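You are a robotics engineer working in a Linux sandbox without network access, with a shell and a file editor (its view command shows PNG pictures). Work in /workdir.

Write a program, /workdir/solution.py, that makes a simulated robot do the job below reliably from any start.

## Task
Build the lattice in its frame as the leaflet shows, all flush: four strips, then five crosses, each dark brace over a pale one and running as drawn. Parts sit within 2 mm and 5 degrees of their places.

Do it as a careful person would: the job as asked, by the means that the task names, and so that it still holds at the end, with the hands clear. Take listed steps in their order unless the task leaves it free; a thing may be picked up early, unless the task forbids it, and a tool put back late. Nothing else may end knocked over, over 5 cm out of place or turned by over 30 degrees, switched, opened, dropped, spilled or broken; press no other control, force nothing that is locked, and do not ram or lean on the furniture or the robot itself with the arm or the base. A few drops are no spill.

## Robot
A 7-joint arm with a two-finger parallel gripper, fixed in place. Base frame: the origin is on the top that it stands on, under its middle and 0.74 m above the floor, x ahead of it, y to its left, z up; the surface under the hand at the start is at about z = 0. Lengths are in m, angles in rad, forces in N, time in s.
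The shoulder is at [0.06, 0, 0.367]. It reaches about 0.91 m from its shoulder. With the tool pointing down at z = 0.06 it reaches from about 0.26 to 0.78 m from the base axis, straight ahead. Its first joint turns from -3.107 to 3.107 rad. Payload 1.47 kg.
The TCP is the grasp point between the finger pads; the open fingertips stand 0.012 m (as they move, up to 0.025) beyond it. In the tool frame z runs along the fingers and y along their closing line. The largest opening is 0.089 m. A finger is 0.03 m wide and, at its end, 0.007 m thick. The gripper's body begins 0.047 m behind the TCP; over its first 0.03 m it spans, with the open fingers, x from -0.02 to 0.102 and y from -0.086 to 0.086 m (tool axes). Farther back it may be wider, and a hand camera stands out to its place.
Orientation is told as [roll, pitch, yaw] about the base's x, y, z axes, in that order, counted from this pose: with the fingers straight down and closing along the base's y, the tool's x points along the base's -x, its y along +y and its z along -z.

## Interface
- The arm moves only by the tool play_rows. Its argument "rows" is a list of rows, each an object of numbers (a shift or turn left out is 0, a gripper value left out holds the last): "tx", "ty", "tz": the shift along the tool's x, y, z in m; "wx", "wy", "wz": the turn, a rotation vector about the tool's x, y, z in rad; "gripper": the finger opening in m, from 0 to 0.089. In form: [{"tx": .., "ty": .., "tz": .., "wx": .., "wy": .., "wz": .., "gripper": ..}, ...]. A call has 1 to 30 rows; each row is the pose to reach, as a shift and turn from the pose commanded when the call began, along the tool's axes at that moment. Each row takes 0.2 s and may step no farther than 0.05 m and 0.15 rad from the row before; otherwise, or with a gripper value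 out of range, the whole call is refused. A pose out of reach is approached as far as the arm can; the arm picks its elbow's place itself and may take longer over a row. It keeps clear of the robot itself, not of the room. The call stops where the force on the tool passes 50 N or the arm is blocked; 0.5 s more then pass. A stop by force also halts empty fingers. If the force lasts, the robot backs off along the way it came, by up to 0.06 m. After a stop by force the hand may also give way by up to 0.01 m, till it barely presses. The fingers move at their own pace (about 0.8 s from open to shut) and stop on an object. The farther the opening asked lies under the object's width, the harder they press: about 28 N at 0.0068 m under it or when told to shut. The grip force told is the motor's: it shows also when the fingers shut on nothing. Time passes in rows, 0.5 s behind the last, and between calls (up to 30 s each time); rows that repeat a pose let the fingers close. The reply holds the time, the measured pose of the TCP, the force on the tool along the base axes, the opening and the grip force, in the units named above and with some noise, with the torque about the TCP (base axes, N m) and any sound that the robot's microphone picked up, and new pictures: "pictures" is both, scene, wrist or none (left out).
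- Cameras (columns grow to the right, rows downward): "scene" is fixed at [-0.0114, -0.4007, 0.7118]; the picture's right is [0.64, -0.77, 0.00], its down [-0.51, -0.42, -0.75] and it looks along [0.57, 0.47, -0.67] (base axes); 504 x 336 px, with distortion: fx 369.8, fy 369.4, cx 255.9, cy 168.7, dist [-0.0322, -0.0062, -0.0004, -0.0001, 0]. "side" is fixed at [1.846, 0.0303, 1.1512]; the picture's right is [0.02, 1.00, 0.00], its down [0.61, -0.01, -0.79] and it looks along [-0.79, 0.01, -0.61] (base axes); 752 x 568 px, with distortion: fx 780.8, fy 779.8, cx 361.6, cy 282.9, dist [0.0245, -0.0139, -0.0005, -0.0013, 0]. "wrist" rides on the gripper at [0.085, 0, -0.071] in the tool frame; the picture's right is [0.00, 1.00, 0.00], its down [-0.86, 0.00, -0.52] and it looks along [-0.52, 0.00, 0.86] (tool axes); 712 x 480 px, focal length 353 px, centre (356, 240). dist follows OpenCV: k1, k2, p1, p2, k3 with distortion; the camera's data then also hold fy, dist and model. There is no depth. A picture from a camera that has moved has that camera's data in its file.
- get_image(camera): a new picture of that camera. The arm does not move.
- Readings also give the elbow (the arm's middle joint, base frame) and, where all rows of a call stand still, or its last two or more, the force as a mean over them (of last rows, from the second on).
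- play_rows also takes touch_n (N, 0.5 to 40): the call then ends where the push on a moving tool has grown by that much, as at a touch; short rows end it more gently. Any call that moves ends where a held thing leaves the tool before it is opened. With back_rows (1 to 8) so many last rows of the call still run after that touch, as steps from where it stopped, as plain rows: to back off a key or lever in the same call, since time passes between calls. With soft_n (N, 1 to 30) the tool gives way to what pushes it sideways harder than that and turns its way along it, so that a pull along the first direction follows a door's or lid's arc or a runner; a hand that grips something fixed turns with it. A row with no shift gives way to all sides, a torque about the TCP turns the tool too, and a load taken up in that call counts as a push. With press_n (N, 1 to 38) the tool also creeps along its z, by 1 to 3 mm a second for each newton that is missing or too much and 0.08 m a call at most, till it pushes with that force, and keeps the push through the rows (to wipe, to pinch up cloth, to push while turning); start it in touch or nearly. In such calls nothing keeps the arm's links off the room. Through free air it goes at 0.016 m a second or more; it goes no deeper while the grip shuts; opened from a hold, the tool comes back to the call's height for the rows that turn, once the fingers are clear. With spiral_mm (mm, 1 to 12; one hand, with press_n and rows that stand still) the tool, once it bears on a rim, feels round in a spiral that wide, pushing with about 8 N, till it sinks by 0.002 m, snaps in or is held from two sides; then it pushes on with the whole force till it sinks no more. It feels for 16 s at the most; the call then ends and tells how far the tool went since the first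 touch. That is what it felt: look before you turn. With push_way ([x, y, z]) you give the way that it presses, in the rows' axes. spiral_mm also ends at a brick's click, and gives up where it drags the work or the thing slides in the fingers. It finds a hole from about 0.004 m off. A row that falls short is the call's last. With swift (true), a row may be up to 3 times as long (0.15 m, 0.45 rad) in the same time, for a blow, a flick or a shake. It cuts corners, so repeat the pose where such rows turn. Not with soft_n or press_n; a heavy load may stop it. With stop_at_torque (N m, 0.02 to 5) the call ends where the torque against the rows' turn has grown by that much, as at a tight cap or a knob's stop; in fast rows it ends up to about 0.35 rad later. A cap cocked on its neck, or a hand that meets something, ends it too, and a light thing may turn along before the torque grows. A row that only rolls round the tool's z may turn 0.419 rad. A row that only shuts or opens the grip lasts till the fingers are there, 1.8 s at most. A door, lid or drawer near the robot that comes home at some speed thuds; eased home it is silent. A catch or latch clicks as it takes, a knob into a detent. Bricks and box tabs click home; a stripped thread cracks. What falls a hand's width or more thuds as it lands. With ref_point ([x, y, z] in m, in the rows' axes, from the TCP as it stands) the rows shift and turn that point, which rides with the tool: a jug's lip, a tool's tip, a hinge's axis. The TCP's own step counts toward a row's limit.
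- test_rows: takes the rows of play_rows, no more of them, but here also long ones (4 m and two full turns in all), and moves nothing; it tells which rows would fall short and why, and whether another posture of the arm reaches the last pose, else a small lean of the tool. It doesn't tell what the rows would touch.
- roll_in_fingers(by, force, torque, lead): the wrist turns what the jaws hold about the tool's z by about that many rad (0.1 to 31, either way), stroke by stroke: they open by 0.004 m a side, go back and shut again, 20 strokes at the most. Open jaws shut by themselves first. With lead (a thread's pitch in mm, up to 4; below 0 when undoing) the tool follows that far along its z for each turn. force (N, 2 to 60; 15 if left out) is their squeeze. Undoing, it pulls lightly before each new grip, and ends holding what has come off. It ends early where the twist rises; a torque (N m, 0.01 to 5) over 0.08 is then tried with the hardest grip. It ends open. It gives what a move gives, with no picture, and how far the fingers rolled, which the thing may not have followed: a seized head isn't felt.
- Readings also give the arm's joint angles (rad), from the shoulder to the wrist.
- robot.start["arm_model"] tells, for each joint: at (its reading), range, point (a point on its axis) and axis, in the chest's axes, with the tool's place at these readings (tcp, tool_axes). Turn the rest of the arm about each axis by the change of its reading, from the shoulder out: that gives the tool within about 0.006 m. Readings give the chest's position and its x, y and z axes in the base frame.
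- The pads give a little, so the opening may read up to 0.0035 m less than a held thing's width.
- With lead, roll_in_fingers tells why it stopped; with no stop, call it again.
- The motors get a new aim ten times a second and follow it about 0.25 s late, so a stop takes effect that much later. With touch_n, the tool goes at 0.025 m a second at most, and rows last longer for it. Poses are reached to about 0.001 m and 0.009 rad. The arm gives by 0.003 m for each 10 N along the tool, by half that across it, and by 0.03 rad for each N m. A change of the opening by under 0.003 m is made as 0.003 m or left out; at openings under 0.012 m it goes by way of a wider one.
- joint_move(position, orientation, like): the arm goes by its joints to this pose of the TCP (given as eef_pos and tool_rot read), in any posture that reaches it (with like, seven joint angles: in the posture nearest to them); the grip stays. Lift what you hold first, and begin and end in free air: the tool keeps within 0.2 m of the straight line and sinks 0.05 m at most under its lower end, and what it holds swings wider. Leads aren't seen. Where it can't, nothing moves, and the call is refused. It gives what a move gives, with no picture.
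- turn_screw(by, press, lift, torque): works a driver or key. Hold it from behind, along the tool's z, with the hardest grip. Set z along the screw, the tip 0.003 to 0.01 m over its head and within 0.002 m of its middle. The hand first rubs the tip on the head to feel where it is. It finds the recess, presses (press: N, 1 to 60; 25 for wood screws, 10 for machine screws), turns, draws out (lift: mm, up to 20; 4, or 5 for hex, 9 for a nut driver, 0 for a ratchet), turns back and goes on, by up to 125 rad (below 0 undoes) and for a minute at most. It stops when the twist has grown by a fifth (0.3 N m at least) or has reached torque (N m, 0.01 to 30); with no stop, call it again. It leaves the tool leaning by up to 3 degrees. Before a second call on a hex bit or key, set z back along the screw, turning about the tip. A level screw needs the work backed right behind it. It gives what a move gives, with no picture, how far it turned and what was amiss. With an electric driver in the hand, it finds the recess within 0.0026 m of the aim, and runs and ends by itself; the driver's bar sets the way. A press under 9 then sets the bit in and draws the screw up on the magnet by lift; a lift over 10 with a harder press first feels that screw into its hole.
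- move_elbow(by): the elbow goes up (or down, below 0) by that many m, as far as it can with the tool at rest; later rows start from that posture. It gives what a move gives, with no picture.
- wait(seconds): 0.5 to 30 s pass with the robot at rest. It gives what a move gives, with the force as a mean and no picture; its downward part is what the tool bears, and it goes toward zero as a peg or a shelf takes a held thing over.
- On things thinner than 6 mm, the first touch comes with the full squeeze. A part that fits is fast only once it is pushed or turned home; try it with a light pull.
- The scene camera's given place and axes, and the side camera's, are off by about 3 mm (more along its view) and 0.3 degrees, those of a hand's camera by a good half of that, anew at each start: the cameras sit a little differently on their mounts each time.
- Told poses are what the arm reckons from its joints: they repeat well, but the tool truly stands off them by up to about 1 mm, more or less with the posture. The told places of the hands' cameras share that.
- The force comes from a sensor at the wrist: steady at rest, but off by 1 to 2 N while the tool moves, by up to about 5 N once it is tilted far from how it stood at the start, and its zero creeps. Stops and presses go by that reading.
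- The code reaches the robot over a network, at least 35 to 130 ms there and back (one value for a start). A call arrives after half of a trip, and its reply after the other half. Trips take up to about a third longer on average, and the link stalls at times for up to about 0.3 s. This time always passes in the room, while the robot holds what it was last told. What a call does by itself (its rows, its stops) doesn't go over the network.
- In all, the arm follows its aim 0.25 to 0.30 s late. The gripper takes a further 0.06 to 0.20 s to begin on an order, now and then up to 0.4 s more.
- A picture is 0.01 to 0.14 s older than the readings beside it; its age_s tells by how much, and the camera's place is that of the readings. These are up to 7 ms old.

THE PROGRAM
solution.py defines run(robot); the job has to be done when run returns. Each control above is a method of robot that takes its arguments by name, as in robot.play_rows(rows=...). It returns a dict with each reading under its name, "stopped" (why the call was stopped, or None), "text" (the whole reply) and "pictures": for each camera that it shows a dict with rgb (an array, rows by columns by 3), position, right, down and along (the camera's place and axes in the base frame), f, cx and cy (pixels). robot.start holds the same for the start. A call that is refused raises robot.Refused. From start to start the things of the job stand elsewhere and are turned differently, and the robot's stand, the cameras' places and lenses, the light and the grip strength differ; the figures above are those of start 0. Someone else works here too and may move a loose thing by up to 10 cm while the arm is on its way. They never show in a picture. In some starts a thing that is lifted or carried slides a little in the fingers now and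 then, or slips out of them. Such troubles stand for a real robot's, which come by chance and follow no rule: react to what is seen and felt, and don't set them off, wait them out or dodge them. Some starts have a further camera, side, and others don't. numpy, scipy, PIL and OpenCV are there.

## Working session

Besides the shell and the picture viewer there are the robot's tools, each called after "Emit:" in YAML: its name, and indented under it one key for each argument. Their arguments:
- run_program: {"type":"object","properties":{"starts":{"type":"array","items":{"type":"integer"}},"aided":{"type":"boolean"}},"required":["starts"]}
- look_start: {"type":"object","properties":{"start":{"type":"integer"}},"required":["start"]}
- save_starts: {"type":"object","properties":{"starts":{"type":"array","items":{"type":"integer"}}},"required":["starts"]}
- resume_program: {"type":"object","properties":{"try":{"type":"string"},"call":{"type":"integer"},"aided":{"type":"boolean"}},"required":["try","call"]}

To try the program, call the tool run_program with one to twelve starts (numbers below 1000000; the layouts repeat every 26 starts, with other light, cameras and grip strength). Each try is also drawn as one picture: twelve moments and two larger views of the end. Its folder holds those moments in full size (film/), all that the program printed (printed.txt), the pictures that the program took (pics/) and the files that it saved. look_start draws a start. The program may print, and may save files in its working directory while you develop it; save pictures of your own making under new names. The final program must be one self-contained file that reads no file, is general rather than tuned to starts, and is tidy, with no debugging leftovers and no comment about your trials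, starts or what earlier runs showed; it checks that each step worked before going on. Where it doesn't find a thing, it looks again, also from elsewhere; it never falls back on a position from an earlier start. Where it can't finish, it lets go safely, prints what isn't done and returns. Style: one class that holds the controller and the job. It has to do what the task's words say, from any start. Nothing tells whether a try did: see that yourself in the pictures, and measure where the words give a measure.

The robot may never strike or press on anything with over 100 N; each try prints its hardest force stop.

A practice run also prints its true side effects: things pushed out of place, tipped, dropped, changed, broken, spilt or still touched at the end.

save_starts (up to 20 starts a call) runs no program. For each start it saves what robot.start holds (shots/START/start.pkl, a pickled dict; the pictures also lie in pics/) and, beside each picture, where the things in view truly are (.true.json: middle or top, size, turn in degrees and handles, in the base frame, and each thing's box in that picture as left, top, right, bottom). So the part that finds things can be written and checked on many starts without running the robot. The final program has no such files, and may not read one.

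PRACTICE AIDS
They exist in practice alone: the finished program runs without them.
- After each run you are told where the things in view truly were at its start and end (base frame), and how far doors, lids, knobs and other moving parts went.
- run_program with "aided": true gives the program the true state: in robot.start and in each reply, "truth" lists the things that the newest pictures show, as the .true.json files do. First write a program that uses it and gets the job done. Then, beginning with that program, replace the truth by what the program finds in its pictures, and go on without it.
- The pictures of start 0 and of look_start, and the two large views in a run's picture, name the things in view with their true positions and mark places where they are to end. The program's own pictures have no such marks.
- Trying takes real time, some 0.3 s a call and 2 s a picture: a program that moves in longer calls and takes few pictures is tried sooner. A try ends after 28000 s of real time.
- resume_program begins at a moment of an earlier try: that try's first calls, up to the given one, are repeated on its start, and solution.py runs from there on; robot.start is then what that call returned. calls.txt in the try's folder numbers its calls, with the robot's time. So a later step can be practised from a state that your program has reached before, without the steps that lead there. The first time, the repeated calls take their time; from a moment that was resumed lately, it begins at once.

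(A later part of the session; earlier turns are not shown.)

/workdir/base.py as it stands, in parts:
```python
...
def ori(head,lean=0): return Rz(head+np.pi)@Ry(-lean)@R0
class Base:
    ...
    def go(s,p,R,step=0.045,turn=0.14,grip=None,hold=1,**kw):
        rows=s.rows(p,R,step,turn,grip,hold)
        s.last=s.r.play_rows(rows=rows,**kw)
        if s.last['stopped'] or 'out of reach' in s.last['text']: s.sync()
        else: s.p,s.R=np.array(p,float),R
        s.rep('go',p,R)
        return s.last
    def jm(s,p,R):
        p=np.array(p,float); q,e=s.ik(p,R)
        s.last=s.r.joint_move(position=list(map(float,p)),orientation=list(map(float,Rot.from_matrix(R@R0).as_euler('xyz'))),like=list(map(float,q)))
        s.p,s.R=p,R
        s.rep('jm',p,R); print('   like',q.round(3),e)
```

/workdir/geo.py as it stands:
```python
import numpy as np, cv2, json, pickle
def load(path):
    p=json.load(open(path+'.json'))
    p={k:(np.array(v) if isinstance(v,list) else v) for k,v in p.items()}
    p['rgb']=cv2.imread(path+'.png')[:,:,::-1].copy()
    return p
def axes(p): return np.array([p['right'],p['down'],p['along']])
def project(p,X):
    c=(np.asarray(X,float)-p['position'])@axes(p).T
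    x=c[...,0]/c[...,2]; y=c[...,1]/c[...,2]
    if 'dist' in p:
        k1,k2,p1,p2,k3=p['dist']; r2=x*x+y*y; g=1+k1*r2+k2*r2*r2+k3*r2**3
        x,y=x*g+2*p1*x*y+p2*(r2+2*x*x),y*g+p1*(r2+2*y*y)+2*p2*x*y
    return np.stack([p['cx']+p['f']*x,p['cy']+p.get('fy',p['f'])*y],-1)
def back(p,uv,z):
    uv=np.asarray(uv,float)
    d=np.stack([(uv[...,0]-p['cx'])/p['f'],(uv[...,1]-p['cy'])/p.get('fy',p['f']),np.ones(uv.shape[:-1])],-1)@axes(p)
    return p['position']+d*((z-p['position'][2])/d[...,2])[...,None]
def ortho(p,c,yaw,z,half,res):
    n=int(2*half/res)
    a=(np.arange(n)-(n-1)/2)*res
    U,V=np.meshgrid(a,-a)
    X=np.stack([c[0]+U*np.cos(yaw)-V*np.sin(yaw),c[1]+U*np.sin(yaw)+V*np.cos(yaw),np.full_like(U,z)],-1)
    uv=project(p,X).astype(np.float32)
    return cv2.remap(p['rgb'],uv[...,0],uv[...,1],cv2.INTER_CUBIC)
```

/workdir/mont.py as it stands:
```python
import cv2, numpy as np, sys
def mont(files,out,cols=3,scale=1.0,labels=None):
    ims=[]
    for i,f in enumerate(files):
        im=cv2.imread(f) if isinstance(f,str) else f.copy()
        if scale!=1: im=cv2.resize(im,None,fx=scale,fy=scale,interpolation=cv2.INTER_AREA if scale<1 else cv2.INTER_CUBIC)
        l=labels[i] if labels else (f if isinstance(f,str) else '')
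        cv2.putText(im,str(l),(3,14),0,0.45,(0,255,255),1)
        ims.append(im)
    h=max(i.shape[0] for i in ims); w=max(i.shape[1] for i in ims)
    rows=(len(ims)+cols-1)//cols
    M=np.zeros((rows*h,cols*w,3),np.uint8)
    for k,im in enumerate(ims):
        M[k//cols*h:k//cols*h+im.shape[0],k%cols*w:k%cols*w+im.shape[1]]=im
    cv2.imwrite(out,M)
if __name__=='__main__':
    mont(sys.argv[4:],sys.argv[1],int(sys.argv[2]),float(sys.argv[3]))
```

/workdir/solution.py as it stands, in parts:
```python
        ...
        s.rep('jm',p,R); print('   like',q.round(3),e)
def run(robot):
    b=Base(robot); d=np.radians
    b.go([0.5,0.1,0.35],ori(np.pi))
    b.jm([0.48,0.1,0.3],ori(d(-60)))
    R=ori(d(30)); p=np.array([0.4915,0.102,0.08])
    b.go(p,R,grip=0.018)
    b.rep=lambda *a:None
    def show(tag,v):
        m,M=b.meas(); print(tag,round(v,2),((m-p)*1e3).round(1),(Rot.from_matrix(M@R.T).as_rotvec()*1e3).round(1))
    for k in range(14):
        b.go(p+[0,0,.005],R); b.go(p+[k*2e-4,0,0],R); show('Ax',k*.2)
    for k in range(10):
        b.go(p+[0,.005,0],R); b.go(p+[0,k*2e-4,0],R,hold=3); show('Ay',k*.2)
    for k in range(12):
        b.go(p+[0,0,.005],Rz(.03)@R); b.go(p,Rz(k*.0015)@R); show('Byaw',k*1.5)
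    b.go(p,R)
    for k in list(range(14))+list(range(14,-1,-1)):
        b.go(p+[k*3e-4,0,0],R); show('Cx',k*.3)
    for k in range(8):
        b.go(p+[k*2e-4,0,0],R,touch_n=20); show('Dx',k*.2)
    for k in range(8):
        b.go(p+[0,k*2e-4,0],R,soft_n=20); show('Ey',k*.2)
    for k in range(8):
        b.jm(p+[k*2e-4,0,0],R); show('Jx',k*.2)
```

View /workdir/v/a.png

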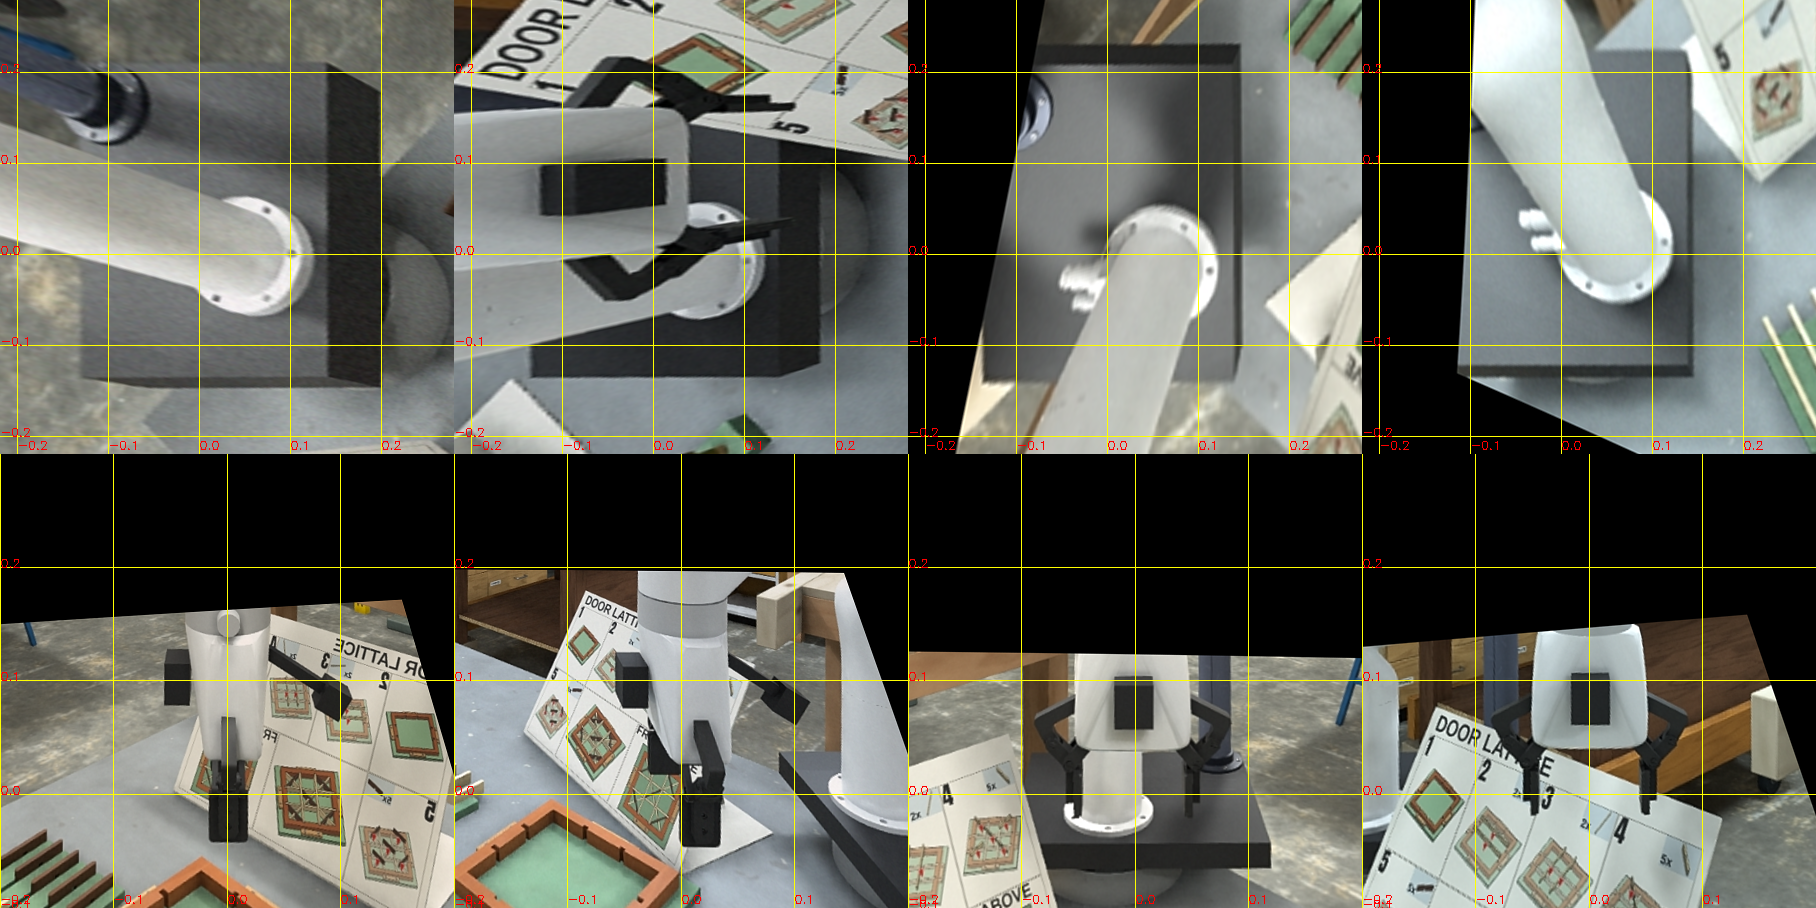

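```bash
cd /workdir; cat > reach.py <<'E'
import json,glob,os,numpy as np
from scipy.spatial.transform import Rotation as Rot
S=np.array([.06,0,.367])
def stretch(tip,R,t):
    z=R[:,2]; p=tip-t*z; h=p-.247*z-S; h[2]=0; d=h-z*(h@z); d/=np.linalg.norm(d)
    return np.linalg.norm(p-.247*z-.076*d-S)
def best(c,yaw,t,rollmax):
    for pitch in range(0,46,1):
        for sg in(1,-1):
            for roll in (0,rollmax,-rollmax):
                R=Rot.from_euler('ZYX',[yaw,sg*pitch,roll+180],degrees=True).as_matrix()
                if .16<stretch(np.array([c[0],c[1],.019]),R,t)<.641: return pitch,roll
    return None
for s in range(26):
    th={}
    for f in glob.glob(f'shots/{s}/pics/*.true.json'):
        for t in json.load(open(f))['things']: th[(t['name'],tuple(t['centre']))]=t
    out=[]
    for (n,c),t in th.items():
        if 'rack' in n or n=='leaflet': continue
        b=best(c,t['yaw'],.025,0)
        if b!=(0,0): out.append(f"{n[:5]} f{b and b[0]} f5:{(best(c,t['yaw'],.025,5) or [None])[0]} e{(best(c,t['yaw']+90,.015,0) or [None])[0]}")
    print(s,' | '.join(out))
E
python3 reach.py
cat > t.py <<'E'
from geo import *
from mont import mont
import os,time
res=.003
def find(st):
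    xs=np.arange(-.1,.9,res); ys=np.arange(-.8,.8,res); X=np.stack(np.broadcast_arrays(xs[None],ys[:,None],.03),-1)
    tot=0;cnt=0
    for c,p in st['pictures'].items():
        if c=='side': continue
        f=p['rgb'].astype(np.float32)+8; u=np.clip(np.log(f[...,0]/f[...,1]),-.3,.4)
        uv=project(p,X).astype(np.float32); ok=((X-p['position'])@p['along']>.35*np.linalg.norm(X-p['position'],axis=2))&(uv[...,0]>0)&(uv[...,1]>0)&(uv[...,0]<u.shape[1]-1)&(uv[...,1]<u.shape[0]-1)
        tot=tot+cv2.remap(u,uv[...,0],uv[...,1],1)*ok; cnt=cnt+ok
    m=(tot/np.maximum(cnt,1)).astype(np.float32)
    a=np.arange(-60,61)*res; best=[]
    for yaw in np.radians(np.arange(0,90,2)):
        d=np.maximum(abs(a[None]*np.cos(yaw)+a[:,None]*np.sin(yaw)),abs(-a[None]*np.sin(yaw)+a[:,None]*np.cos(yaw)))
        r=(d>.09)&(d<.108); i=d<.075; o=(d>.113)&(d<.128)
        k=(r/r.sum()-.6*i/i.sum()-.4*o/o.sum()).astype(np.float32)
        sc=cv2.filter2D(m,-1,k,borderType=cv2.BORDER_CONSTANT); _,v,_,l=cv2.minMaxLoc(sc); best.append((v,xs[l[0]],ys[l[1]],np.degrees(yaw)))
    b=max(best); sec=max([x[0] for x in best if np.hypot(x[1]-b[1],x[2]-b[2])>.1] or [0])
    return np.round(b,3),round(sec,2)
for s in range(26):
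    if os.path.exists(f'shots/{s}/start.pkl'):
        t=time.time(); print(s,*find(pickle.load(open(f'shots/{s}/start.pkl','rb'))),round(time.time()-t,1))
E
python3 t.py
```

```text
0 pale  fNone f5:3 e7 | pale  fNone f5:None e16 | dark  fNone f5:0 e4 | dark  fNone f5:None e12
1 pale  f6 f5:0 e6 | pale  f16 f5:9 e15 | pale  f33 f5:22 e25 | dark  f3 f5:0 e2
2 pale  f10 f5:0 e5 | pale  fNone f5:20 e13 | dark  f19 f5:0 e4
3 pale  f1 f5:0 e1 | pale  fNone f5:None e9 | dark  fNone f5:3 e7 | dark  fNone f5:None e16
4 short f1 f5:0 e1
5 
6 pale  f4 f5:0 e2 | pale  fNone f5:16 e10 | dark  fNone f5:0 e4
7 pale  f6 f5:0 e5 | pale  f16 f5:9 e14 | pale  f34 f5:22 e24 | dark  f4 f5:0 e3
8 
9 
10 pale  f6 f5:0 e4 | pale  f33 f5:13 e12 | pale  fNone f5:None e21 | dark  f2 f5:0 e1 | dark  fNone f5:12 e9
11 
12 pale  f17 f5:3 e7 | pale  fNone f5:34 e16 | dark  fNone f5:0 e5
13 short f3 f5:0 e2 | short f8 f5:5 e10 | pale  f14 f5:3 e8 | pale  fNone f5:22 e17 | dark  f9 f5:0 e4
14 short f1 f5:0 e0 | short f2 f5:1 e0 | pale  f4 f5:0 e2 | pale  fNone f5:15 e10 | dark  fNone f5:0 e3
15 
16 pale  f7 f5:3 e9 | pale  f16 f5:10 e18 | pale  f28 f5:20 e29
17 
18 short f2 f5:1 e0 | pale  f13 f5:0 e6
19 
20 
21 short f12 f5:0 e3
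22 dark  f3 f5:0 e2
23 pale  f9 f5:0 e6 | pale  f31 f5:16 e15 | dark  f1 f5:0 e1
24 
25 dark  f4 f5:1 e4 | dark  f8 f5:6 e12 | dark  f10 f5:9 e19 | dark  f11 f5:10 e24
0 [ 0.529  0.485  0.1   44.   ] 0 0.2
1 [ 0.483  0.494  0.103 44.   ] 0 0.2
2 [ 0.5    0.494  0.1   46.   ] 0 0.2
3 [ 0.475  0.494  0.103 44.   ] 0 0.2
4 [5.30e-01 4.97e-01 2.80e-02 4.40e+01] 0 0.2
6 [ 0.55   0.488  0.106 46.   ] 0 0.2
7 [ 0.506  0.524  0.067 44.   ] 0 0.2
8 [ 0.561  0.488  0.103 44.   ] 0 0.2
9 [5.25e-01 4.97e-01 3.10e-02 4.60e+01] 0 0.2
10 [ 0.483  0.494  0.1   44.   ] 0 0.2
11 [5.28e-01 5.00e-01 3.40e-02 4.60e+01] 0 0.2
12 [ 0.516  0.494  0.103 44.   ] 0 0.2
13 [ 0.518  0.488  0.1   44.   ] 0 0.2
14 [ 0.528  0.488  0.1   46.   ] 0 0.2
15 [5.28e-01 4.94e-01 2.80e-02 4.60e+01] 0 0.2
16 [ 0.547  0.491  0.106 44.   ] 0 0.2
17 [ 0.505  0.485  0.103 46.   ] 0 0.2
18 [ 0.498  0.494  0.103 46.   ] 0 0.2
20 [5.33e-01 4.97e-01 3.40e-02 4.40e+01] 0 0.2
21 [5.13e-01 4.97e-01 3.40e-02 4.40e+01] 0 0.2
22 [ 0.552  0.371 -0.329  0.   ] 0 0.2
23 [ 0.52   0.494  0.103 46.   ] 0 0.2
24 [5.11e-01 4.97e-01 3.10e-02 4.60e+01] 0 0.2
25 [ 0.504  0.356 -0.11  44.   ] 0 0.2
```

```bash
cd /workdir; cat > collect.py <<'E'
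import numpy as np, cv2, pickle
from scipy.spatial.transform import Rotation as Rot
exec(open('/dev/null').read())
E
python3 - <<'E'
src=open('/workdir/base.py').read()
t=open('/workdir/t.py').read()
find=t[t.index('res=.003'):t.index('for s in range(26)')].replace("return np.round(b,3),round(sec,2)","return b")
g=open('/workdir/geo.py').read()
proj=g[g.index('def axes'):g.index('def back')]
run='''
def run(robot):
    b=Base(robot); b.rep=lambda *a:None
    _,x,y,a=find(robot.start); az=np.arctan2(y,x-.06); d=np.radians
    b.go([b.p[0],b.p[1],.38],b.R)
    b.jm([x,y,.38],ori(az-d(135)))
    for h,z in ((-135,.36),(-45,.36),(45,.36),(135,.36),(90,.2),(0,.2),(-90,.2),(-45,.11),(45,.11)):
        b.go([x,y,z],ori(az+d(h)),pictures='wrist')
'''
open('/workdir/solution.py','w').write(src+proj+find+run)
E
rm collect.py
```

```text
(no output)
```

Emit:
run_program:
  starts: [1,2,3,4,7,13]
  aided: true

```text
start 1: the program ran to its end; ended at 32 s after 11 calls; force stops 0; side effects: none; picture: runs/008_start1/film.png
truly, at the start (base frame, m): long lattice strip middle [0.358, -0.117, 0.018], turned 98.0 degrees; long lattice strip middle [0.325, -0.122, 0.018], turned 98.0 degrees; short lattice strip middle [0.291, -0.127, 0.018], turned 98.0 degrees; short lattice strip middle [0.257, -0.132, 0.018], turned 98.0 degrees; pale brace middle [0.715, 0.18, 0.018], turned 151.0 degrees; pale brace middle [0.731, 0.209, 0.018], turned 151.0 degrees; pale brace middle [0.748, 0.239, 0.018], turned 151.0 degrees; pale brace middle [0.765, 0.268, 0.018], turned 151.0 degrees; pale brace middle [0.782, 0.298, 0.018], turned 151.0 degrees; dark brace middle [0.619, 0.234, 0.018], turned 151.0 degrees; dark brace middle [0.636, 0.263, 0.018],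 turned 151.0 degrees; dark brace middle [0.652, 0.293, 0.018], turned 151.0 degrees; dark brace middle [0.669, 0.323, 0.018], turned 151.0 degrees; dark brace middle [0.686, 0.352, 0.018], turned 151.0 degrees; strip rack middle [0.308, -0.124, 0.007], turned 8.0 degrees
truly, at the end (base frame, m): long lattice strip middle [0.358, -0.117, 0.018], turned 98.0 degrees; long lattice strip middle [0.325, -0.122, 0.018], turned 98.0 degrees; short lattice strip middle [0.291, -0.127, 0.018], turned 98.0 degrees; short lattice strip middle [0.257, -0.132, 0.018], turned 98.0 degrees; pale brace middle [0.715, 0.18, 0.018], turned 151.0 degrees; pale brace middle [0.731, 0.209, 0.018], turned 151.0 degrees; pale brace middle [0.748, 0.239, 0.018], turned 151.0 degrees; pale brace middle [0.765, 0.268, 0.018], turned 151.0 degrees; pale brace middle [0.782, 0.298, 0.018], turned 151.0 degrees; dark brace middle [0.619, 0.234, 0.018], turned 151.0 degrees; dark brace middle [0.636, 0.263, 0.018], turned 151.0 degrees; dark brace middle [0.652, 0.293, 0.018], turned 151.0 degrees; dark brace middle [0.669, 0.323, 0.018], turned 151.0 degrees; dark brace middle [0.686, 0.352, 0.018], turned 151.0 degrees; leaflet middle [0.367, 0.358, 0.133], turned 37.0 degrees; brace rack middle [0.7, 0.266, 0.007], turned 61.0 degrees
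   like [ 0.233 -0.107  0.     2.007  0.     1.242  2.356] 1.7958322390080357e-16

start 2: the program ran to its end; ended at 28 s after 11 calls; force stops 0; side effects: none; picture: runs/008_start2/film.png
truly, at the start (base frame, m): long lattice strip middle [0.369, -0.126, 0.018], turned 122.0 degrees; long lattice strip middle [0.34, -0.144, 0.018], turned 122.0 degrees; short lattice strip middle [0.311, -0.162, 0.018], turned 122.0 degrees; short lattice strip middle [0.282, -0.179, 0.018], turned 122.0 degrees; pale brace middle [0.679, 0.134, 0.018], turned 128.0 degrees; pale brace middle [0.706, 0.155, 0.018], turned 128.0 degrees; pale brace middle [0.733, 0.176, 0.018], turned 128.0 degrees; pale brace middle [0.76, 0.197, 0.018], turned 128.0 degrees; pale brace middle [0.786, 0.218, 0.018], turned 128.0 degrees; dark brace middle [0.611, 0.22, 0.018], turned 128.0 degrees; dark brace middle [0.638, 0.241, 0.018], turned 128.0 degrees; dark brace middle [0.665, 0.262, 0.018], turned 128.0 degrees; dark brace middle [0.692, 0.283, 0.018], turned 128.0 degrees; dark brace middle [0.718, 0.304, 0.018], turned 128.0 degrees; strip rack middle [0.326, -0.153, 0.007], turned 32.0 degrees
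truly, at the end (base frame, m): long lattice strip middle [0.369, -0.126, 0.018], turned 122.0 degrees; long lattice strip middle [0.34, -0.144, 0.018], turned 122.0 degrees; short lattice strip middle [0.311, -0.162, 0.018], turned 122.0 degrees; short lattice strip middle [0.282, -0.179, 0.018], turned 122.0 degrees; pale brace middle [0.679, 0.134, 0.018], turned 128.0 degrees; pale brace middle [0.706, 0.155, 0.018], turned 128.0 degrees; pale brace middle [0.733, 0.176, 0.018], turned 128.0 degrees; pale brace middle [0.76, 0.197, 0.018], turned 128.0 degrees; pale brace middle [0.786, 0.218, 0.018], turned 128.0 degrees; dark brace middle [0.611, 0.22, 0.018], turned 128.0 degrees; dark brace middle [0.638, 0.241, 0.018], turned 128.0 degrees; dark brace middle [0.665, 0.262, 0.018], turned 128.0 degrees; dark brace middle [0.692, 0.283, 0.018], turned 128.0 degrees; dark brace middle [0.718, 0.304, 0.018], turned 128.0 degrees; brace rack middle [0.699, 0.219, 0.007], turned 38.0 degrees; leaflet middle [0.3, 0.317, 0.133], turned 49.0 degrees
   like [ 0.226 -0.109  0.     2.009 -0.     1.242  2.356] 1.7777075283890874e-16

start 3: the program ran to its end; ended at 29 s after 11 calls; force stops 0; side effects: none; picture: runs/008_start3/film.png
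truly, at the start (base frame, m): long lattice strip middle [0.362, -0.119, 0.018], turned 169.0 degrees; long lattice strip middle [0.356, -0.152, 0.018], turned 169.0 degrees; short lattice strip middle [0.349, -0.185, 0.018], turned 169.0 degrees; short lattice strip middle [0.342, -0.219, 0.018], turned 169.0 degrees; pale brace middle [0.628, 0.23, 0.018], turned 103.0 degrees; pale brace middle [0.661, 0.237, 0.018], turned 103.0 degrees; pale brace middle [0.694, 0.245, 0.018], turned 103.0 degrees; pale brace middle [0.727, 0.252, 0.018], turned 103.0 degrees; pale brace middle [0.76, 0.26, 0.018], turned 103.0 degrees; dark brace middle [0.604, 0.337, 0.018], turned 103.0 degrees; dark brace middle [0.637, 0.345, 0.018], turned 103.0 degrees; dark brace middle [0.67, 0.352, 0.018], turned 103.0 degrees; dark brace middle [0.703, 0.36, 0.018], turned 103.0 degrees; dark brace middle [0.737, 0.367, 0.018], turned 103.0 degrees; strip rack middle [0.352, -0.169, 0.007], turned 79.0 degrees
truly, at the end (base frame, m): long lattice strip middle [0.362, -0.119, 0.018], turned 169.0 degrees; long lattice strip middle [0.356, -0.152, 0.018], turned 169.0 degrees; short lattice strip middle [0.349, -0.185, 0.018], turned 169.0 degrees; short lattice strip middle [0.342, -0.219, 0.018], turned 169.0 degrees; pale brace middle [0.628, 0.23, 0.018], turned 103.0 degrees; pale brace middle [0.661, 0.237, 0.018], turned 103.0 degrees; pale brace middle [0.694, 0.245, 0.018], turned 103.0 degrees; pale brace middle [0.727, 0.252, 0.018], turned 103.0 degrees; pale brace middle [0.76, 0.26, 0.018], turned 103.0 degrees; dark brace middle [0.604, 0.337, 0.018], turned 103.0 degrees; dark brace middle [0.637, 0.345, 0.018], turned 103.0 degrees; dark brace middle [0.67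, 0.352, 0.018], turned 103.0 degrees; dark brace middle [0.703, 0.36, 0.018], turned 103.0 degrees; dark brace middle [0.737, 0.367, 0.018], turned 103.0 degrees; leaflet middle [0.286, 0.29, 0.133], turned 51.0 degrees; brace rack middle [0.682, 0.299, 0.007], turned 13.0 degrees
   like [ 0.233 -0.106  0.     2.006  0.     1.242  2.357] 7.223588128761154e-16

start 4: the program ran to its end; ended at 32 s after 11 calls; force stops 0; side effects: none; picture: runs/008_start4/film.png
truly, at the start (base frame, m): long lattice strip middle [0.682, -0.11, 0.018], turned -139.0 degrees; long lattice strip middle [0.704, -0.136, 0.018], turned -139.0 degrees; short lattice strip middle [0.726, -0.162, 0.018], turned -139.0 degrees; short lattice strip middle [0.748, -0.188, 0.018], turned -139.0 degrees; pale brace middle [0.452, 0.286, 0.018], turned -141.0 degrees; pale brace middle [0.431, 0.312, 0.018], turned -141.0 degrees; pale brace middle [0.409, 0.338, 0.018], turned -141.0 degrees; pale brace middle [0.388, 0.365, 0.018], turned -141.0 degrees; pale brace middle [0.366, 0.391, 0.018], turned -141.0 degrees; dark brace middle [0.367, 0.216, 0.018], turned -141.0 degrees; dark brace middle [0.345, 0.242, 0.018], turned -141.0 degrees; dark brace middle [0.324, 0.269, 0.018], turned -141.0 degrees; dark brace middle [0.302, 0.295, 0.018], turned -141.0 degrees; dark brace middle [0.281, 0.321, 0.018], turned -141.0 degrees; brace rack middle [0.367, 0.304, 0.007], turned 129.0 degrees
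truly, at the end (base frame, m): long lattice strip middle [0.682, -0.11, 0.018], turned -139.0 degrees; long lattice strip middle [0.704, -0.136, 0.018], turned -139.0 degrees; short lattice strip middle [0.726, -0.162, 0.018], turned -139.0 degrees; short lattice strip middle [0.748, -0.188, 0.018], turned -139.0 degrees; pale brace middle [0.452, 0.286, 0.018], turned -141.0 degrees; pale brace middle [0.431, 0.312, 0.018], turned -141.0 degrees; pale brace middle [0.409, 0.338, 0.018], turned -141.0 degrees; pale brace middle [0.388, 0.365, 0.018], turned -141.0 degrees; pale brace middle [0.366, 0.391, 0.018], turned -141.0 degrees; dark brace middle [0.367, 0.216, 0.018], turned -141.0 degrees; dark brace middle [0.345, 0.242, 0.018], turned -141.0 degrees; dark brace middle [0.324, 0.269, 0.018], turned -141.0 degrees; dark brace middle [0.302, 0.295, 0.018], turned -141.0 degrees; dark brace middle [0.281, 0.321, 0.018], turned -141.0 degrees; leaflet middle [0.347, -0.23, 0.133], turned 117.0 degrees; strip rack middle [0.715, -0.149, 0.007], turned 131.0 degrees
   like [ 0.064 -0.135  0.     2.036  0.     1.241  2.356] 1.415520161109164e-16

start 7: the program ran to its end; ended at 32 s after 11 calls; force stops 0; side effects: none; picture: runs/008_start7/film.png
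truly, at the start (base frame, m): long lattice strip middle [0.357, -0.038, 0.018], turned 167.0 degrees; long lattice strip middle [0.349, -0.071, 0.018], turned 167.0 degrees; short lattice strip middle [0.341, -0.104, 0.018], turned 167.0 degrees; short lattice strip middle [0.333, -0.137, 0.018], turned 167.0 degrees; pale brace middle [0.712, 0.182, 0.018], turned 150.0 degrees; pale brace middle [0.729, 0.211, 0.018], turned 150.0 degrees; pale brace middle [0.746, 0.241, 0.018], turned 150.0 degrees; pale brace middle [0.763, 0.27, 0.018], turned 150.0 degrees; pale brace middle [0.781, 0.299, 0.018], turned 150.0 degrees; dark brace middle [0.617, 0.237, 0.018], turned 150.0 degrees; dark brace middle [0.634, 0.267, 0.018], turned 150.0 degrees; dark brace middle [0.651, 0.296, 0.018], turned 150.0 degrees; dark brace middle [0.669, 0.325, 0.018], turned 150.0 degrees; dark brace middle [0.686, 0.355, 0.018], turned 150.0 degrees; leaflet middle [0.316, 0.224, 0.133], turned 46.0 degrees; brace rack middle [0.699, 0.268, 0.007], turned 60.0 degrees
truly, at the end (base frame, m): long lattice strip middle [0.357, -0.038, 0.018], turned 167.0 degrees; long lattice strip middle [0.349, -0.071, 0.018], turned 167.0 degrees; short lattice strip middle [0.341, -0.104, 0.018], turned 167.0 degrees; short lattice strip middle [0.333, -0.137, 0.018], turned 167.0 degrees; pale brace middle [0.712, 0.182, 0.018], turned 150.0 degrees; pale brace middle [0.729, 0.211, 0.018], turned 150.0 degrees; pale brace middle [0.746, 0.241, 0.018], turned 150.0 degrees; pale brace middle [0.763, 0.27, 0.018], turned 150.0 degrees; pale brace middle [0.781, 0.299, 0.018], turned 150.0 degrees; dark brace middle [0.617, 0.237, 0.018], turned 150.0 degrees; dark brace middle [0.634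, 0.267, 0.018], turned 150.0 degrees; dark brace middle [0.651, 0.296, 0.018], turned 150.0 degrees; dark brace middle [0.669, 0.325, 0.018], turned 150.0 degrees; dark brace middle [0.686, 0.355, 0.018], turned 150.0 degrees; leaflet middle [0.316, 0.224, 0.133], turned 46.0 degrees; strip rack middle [0.345, -0.088, 0.007], turned 77.0 degrees
   like [ 0.143 -0.031  0.     1.923  0.     1.249  2.356] 5.179495732693799e-16

start 13: the program ran to its end; ended at 32 s after 11 calls; force stops 0; side effects: none; picture: runs/008_start13/film.png
truly, at the start (base frame, m): long lattice strip middle [0.316, 0.014, 0.018], turned 132.0 degrees; long lattice strip middle [0.291, -0.009, 0.018], turned 132.0 degrees; short lattice strip middle [0.265, -0.032, 0.018], turned 132.0 degrees; short lattice strip middle [0.24, -0.055, 0.018], turned 132.0 degrees; pale brace middle [0.699, 0.121, 0.018], turned 134.0 degrees; pale brace middle [0.724, 0.144, 0.018], turned 134.0 degrees; pale brace middle [0.749, 0.168, 0.018], turned 134.0 degrees; pale brace middle [0.773, 0.191, 0.018], turned 134.0 degrees; pale brace middle [0.798, 0.214, 0.018], turned 134.0 degrees; dark brace middle [0.624, 0.201, 0.018], turned 134.0 degrees; dark brace middle [0.648, 0.224, 0.018], turned 134.0 degrees; dark brace middle [0.673, 0.247, 0.018], turned 134.0 degrees; dark brace middle [0.698, 0.271, 0.018], turned 134.0 degrees; dark brace middle [0.722, 0.294, 0.018], turned 134.0 degrees; leaflet middle [0.337, 0.387, 0.133], turned 44.0 degrees
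truly, at the end (base frame, m): long lattice strip middle [0.316, 0.014, 0.018], turned 132.0 degrees; long lattice strip middle [0.291, -0.009, 0.018], turned 132.0 degrees; short lattice strip middle [0.265, -0.032, 0.018], turned 132.0 degrees; short lattice strip middle [0.24, -0.055, 0.018], turned 132.0 degrees; pale brace middle [0.699, 0.121, 0.018], turned 134.0 degrees; pale brace middle [0.724, 0.144, 0.018], turned 134.0 degrees; pale brace middle [0.749, 0.168, 0.018], turned 134.0 degrees; pale brace middle [0.773, 0.191, 0.018], turned 134.0 degrees; pale brace middle [0.798, 0.214, 0.018], turned 134.0 degrees; dark brace middle [0.624, 0.201, 0.018], turned 134.0 degrees; dark brace middle [0.648, 0.224, 0.018], turned 134.0 degrees; dark brace middle [0.673, 0.247, 0.018], turned 134.0 degrees; dark brace middle [0.698, 0.271, 0.018], turned 134.0 degrees; dark brace middle [0.722, 0.294, 0.018], turned 134.0 degrees; strip rack middle [0.278, -0.021, 0.007], turned 42.0 degrees; brace rack middle [0.711, 0.208, 0.007], turned 44.0 degrees
   like [ 0.229 -0.13   0.     2.031  0.     1.24   2.356] 1.744167105022489e-16
```

```bash
cd /workdir; ls runs; python3 mont.py v/a.png 4 0.6 $(for s in 3 7 13; do ls runs/*_start$s/pics/*wrist.png | sed -n 2,5p; done)
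```

```text
002_start1
004_start0
005_start0
006_start0
007_start0
008_start1
008_start13
008_start2
008_start3
008_start4
008_start7
```

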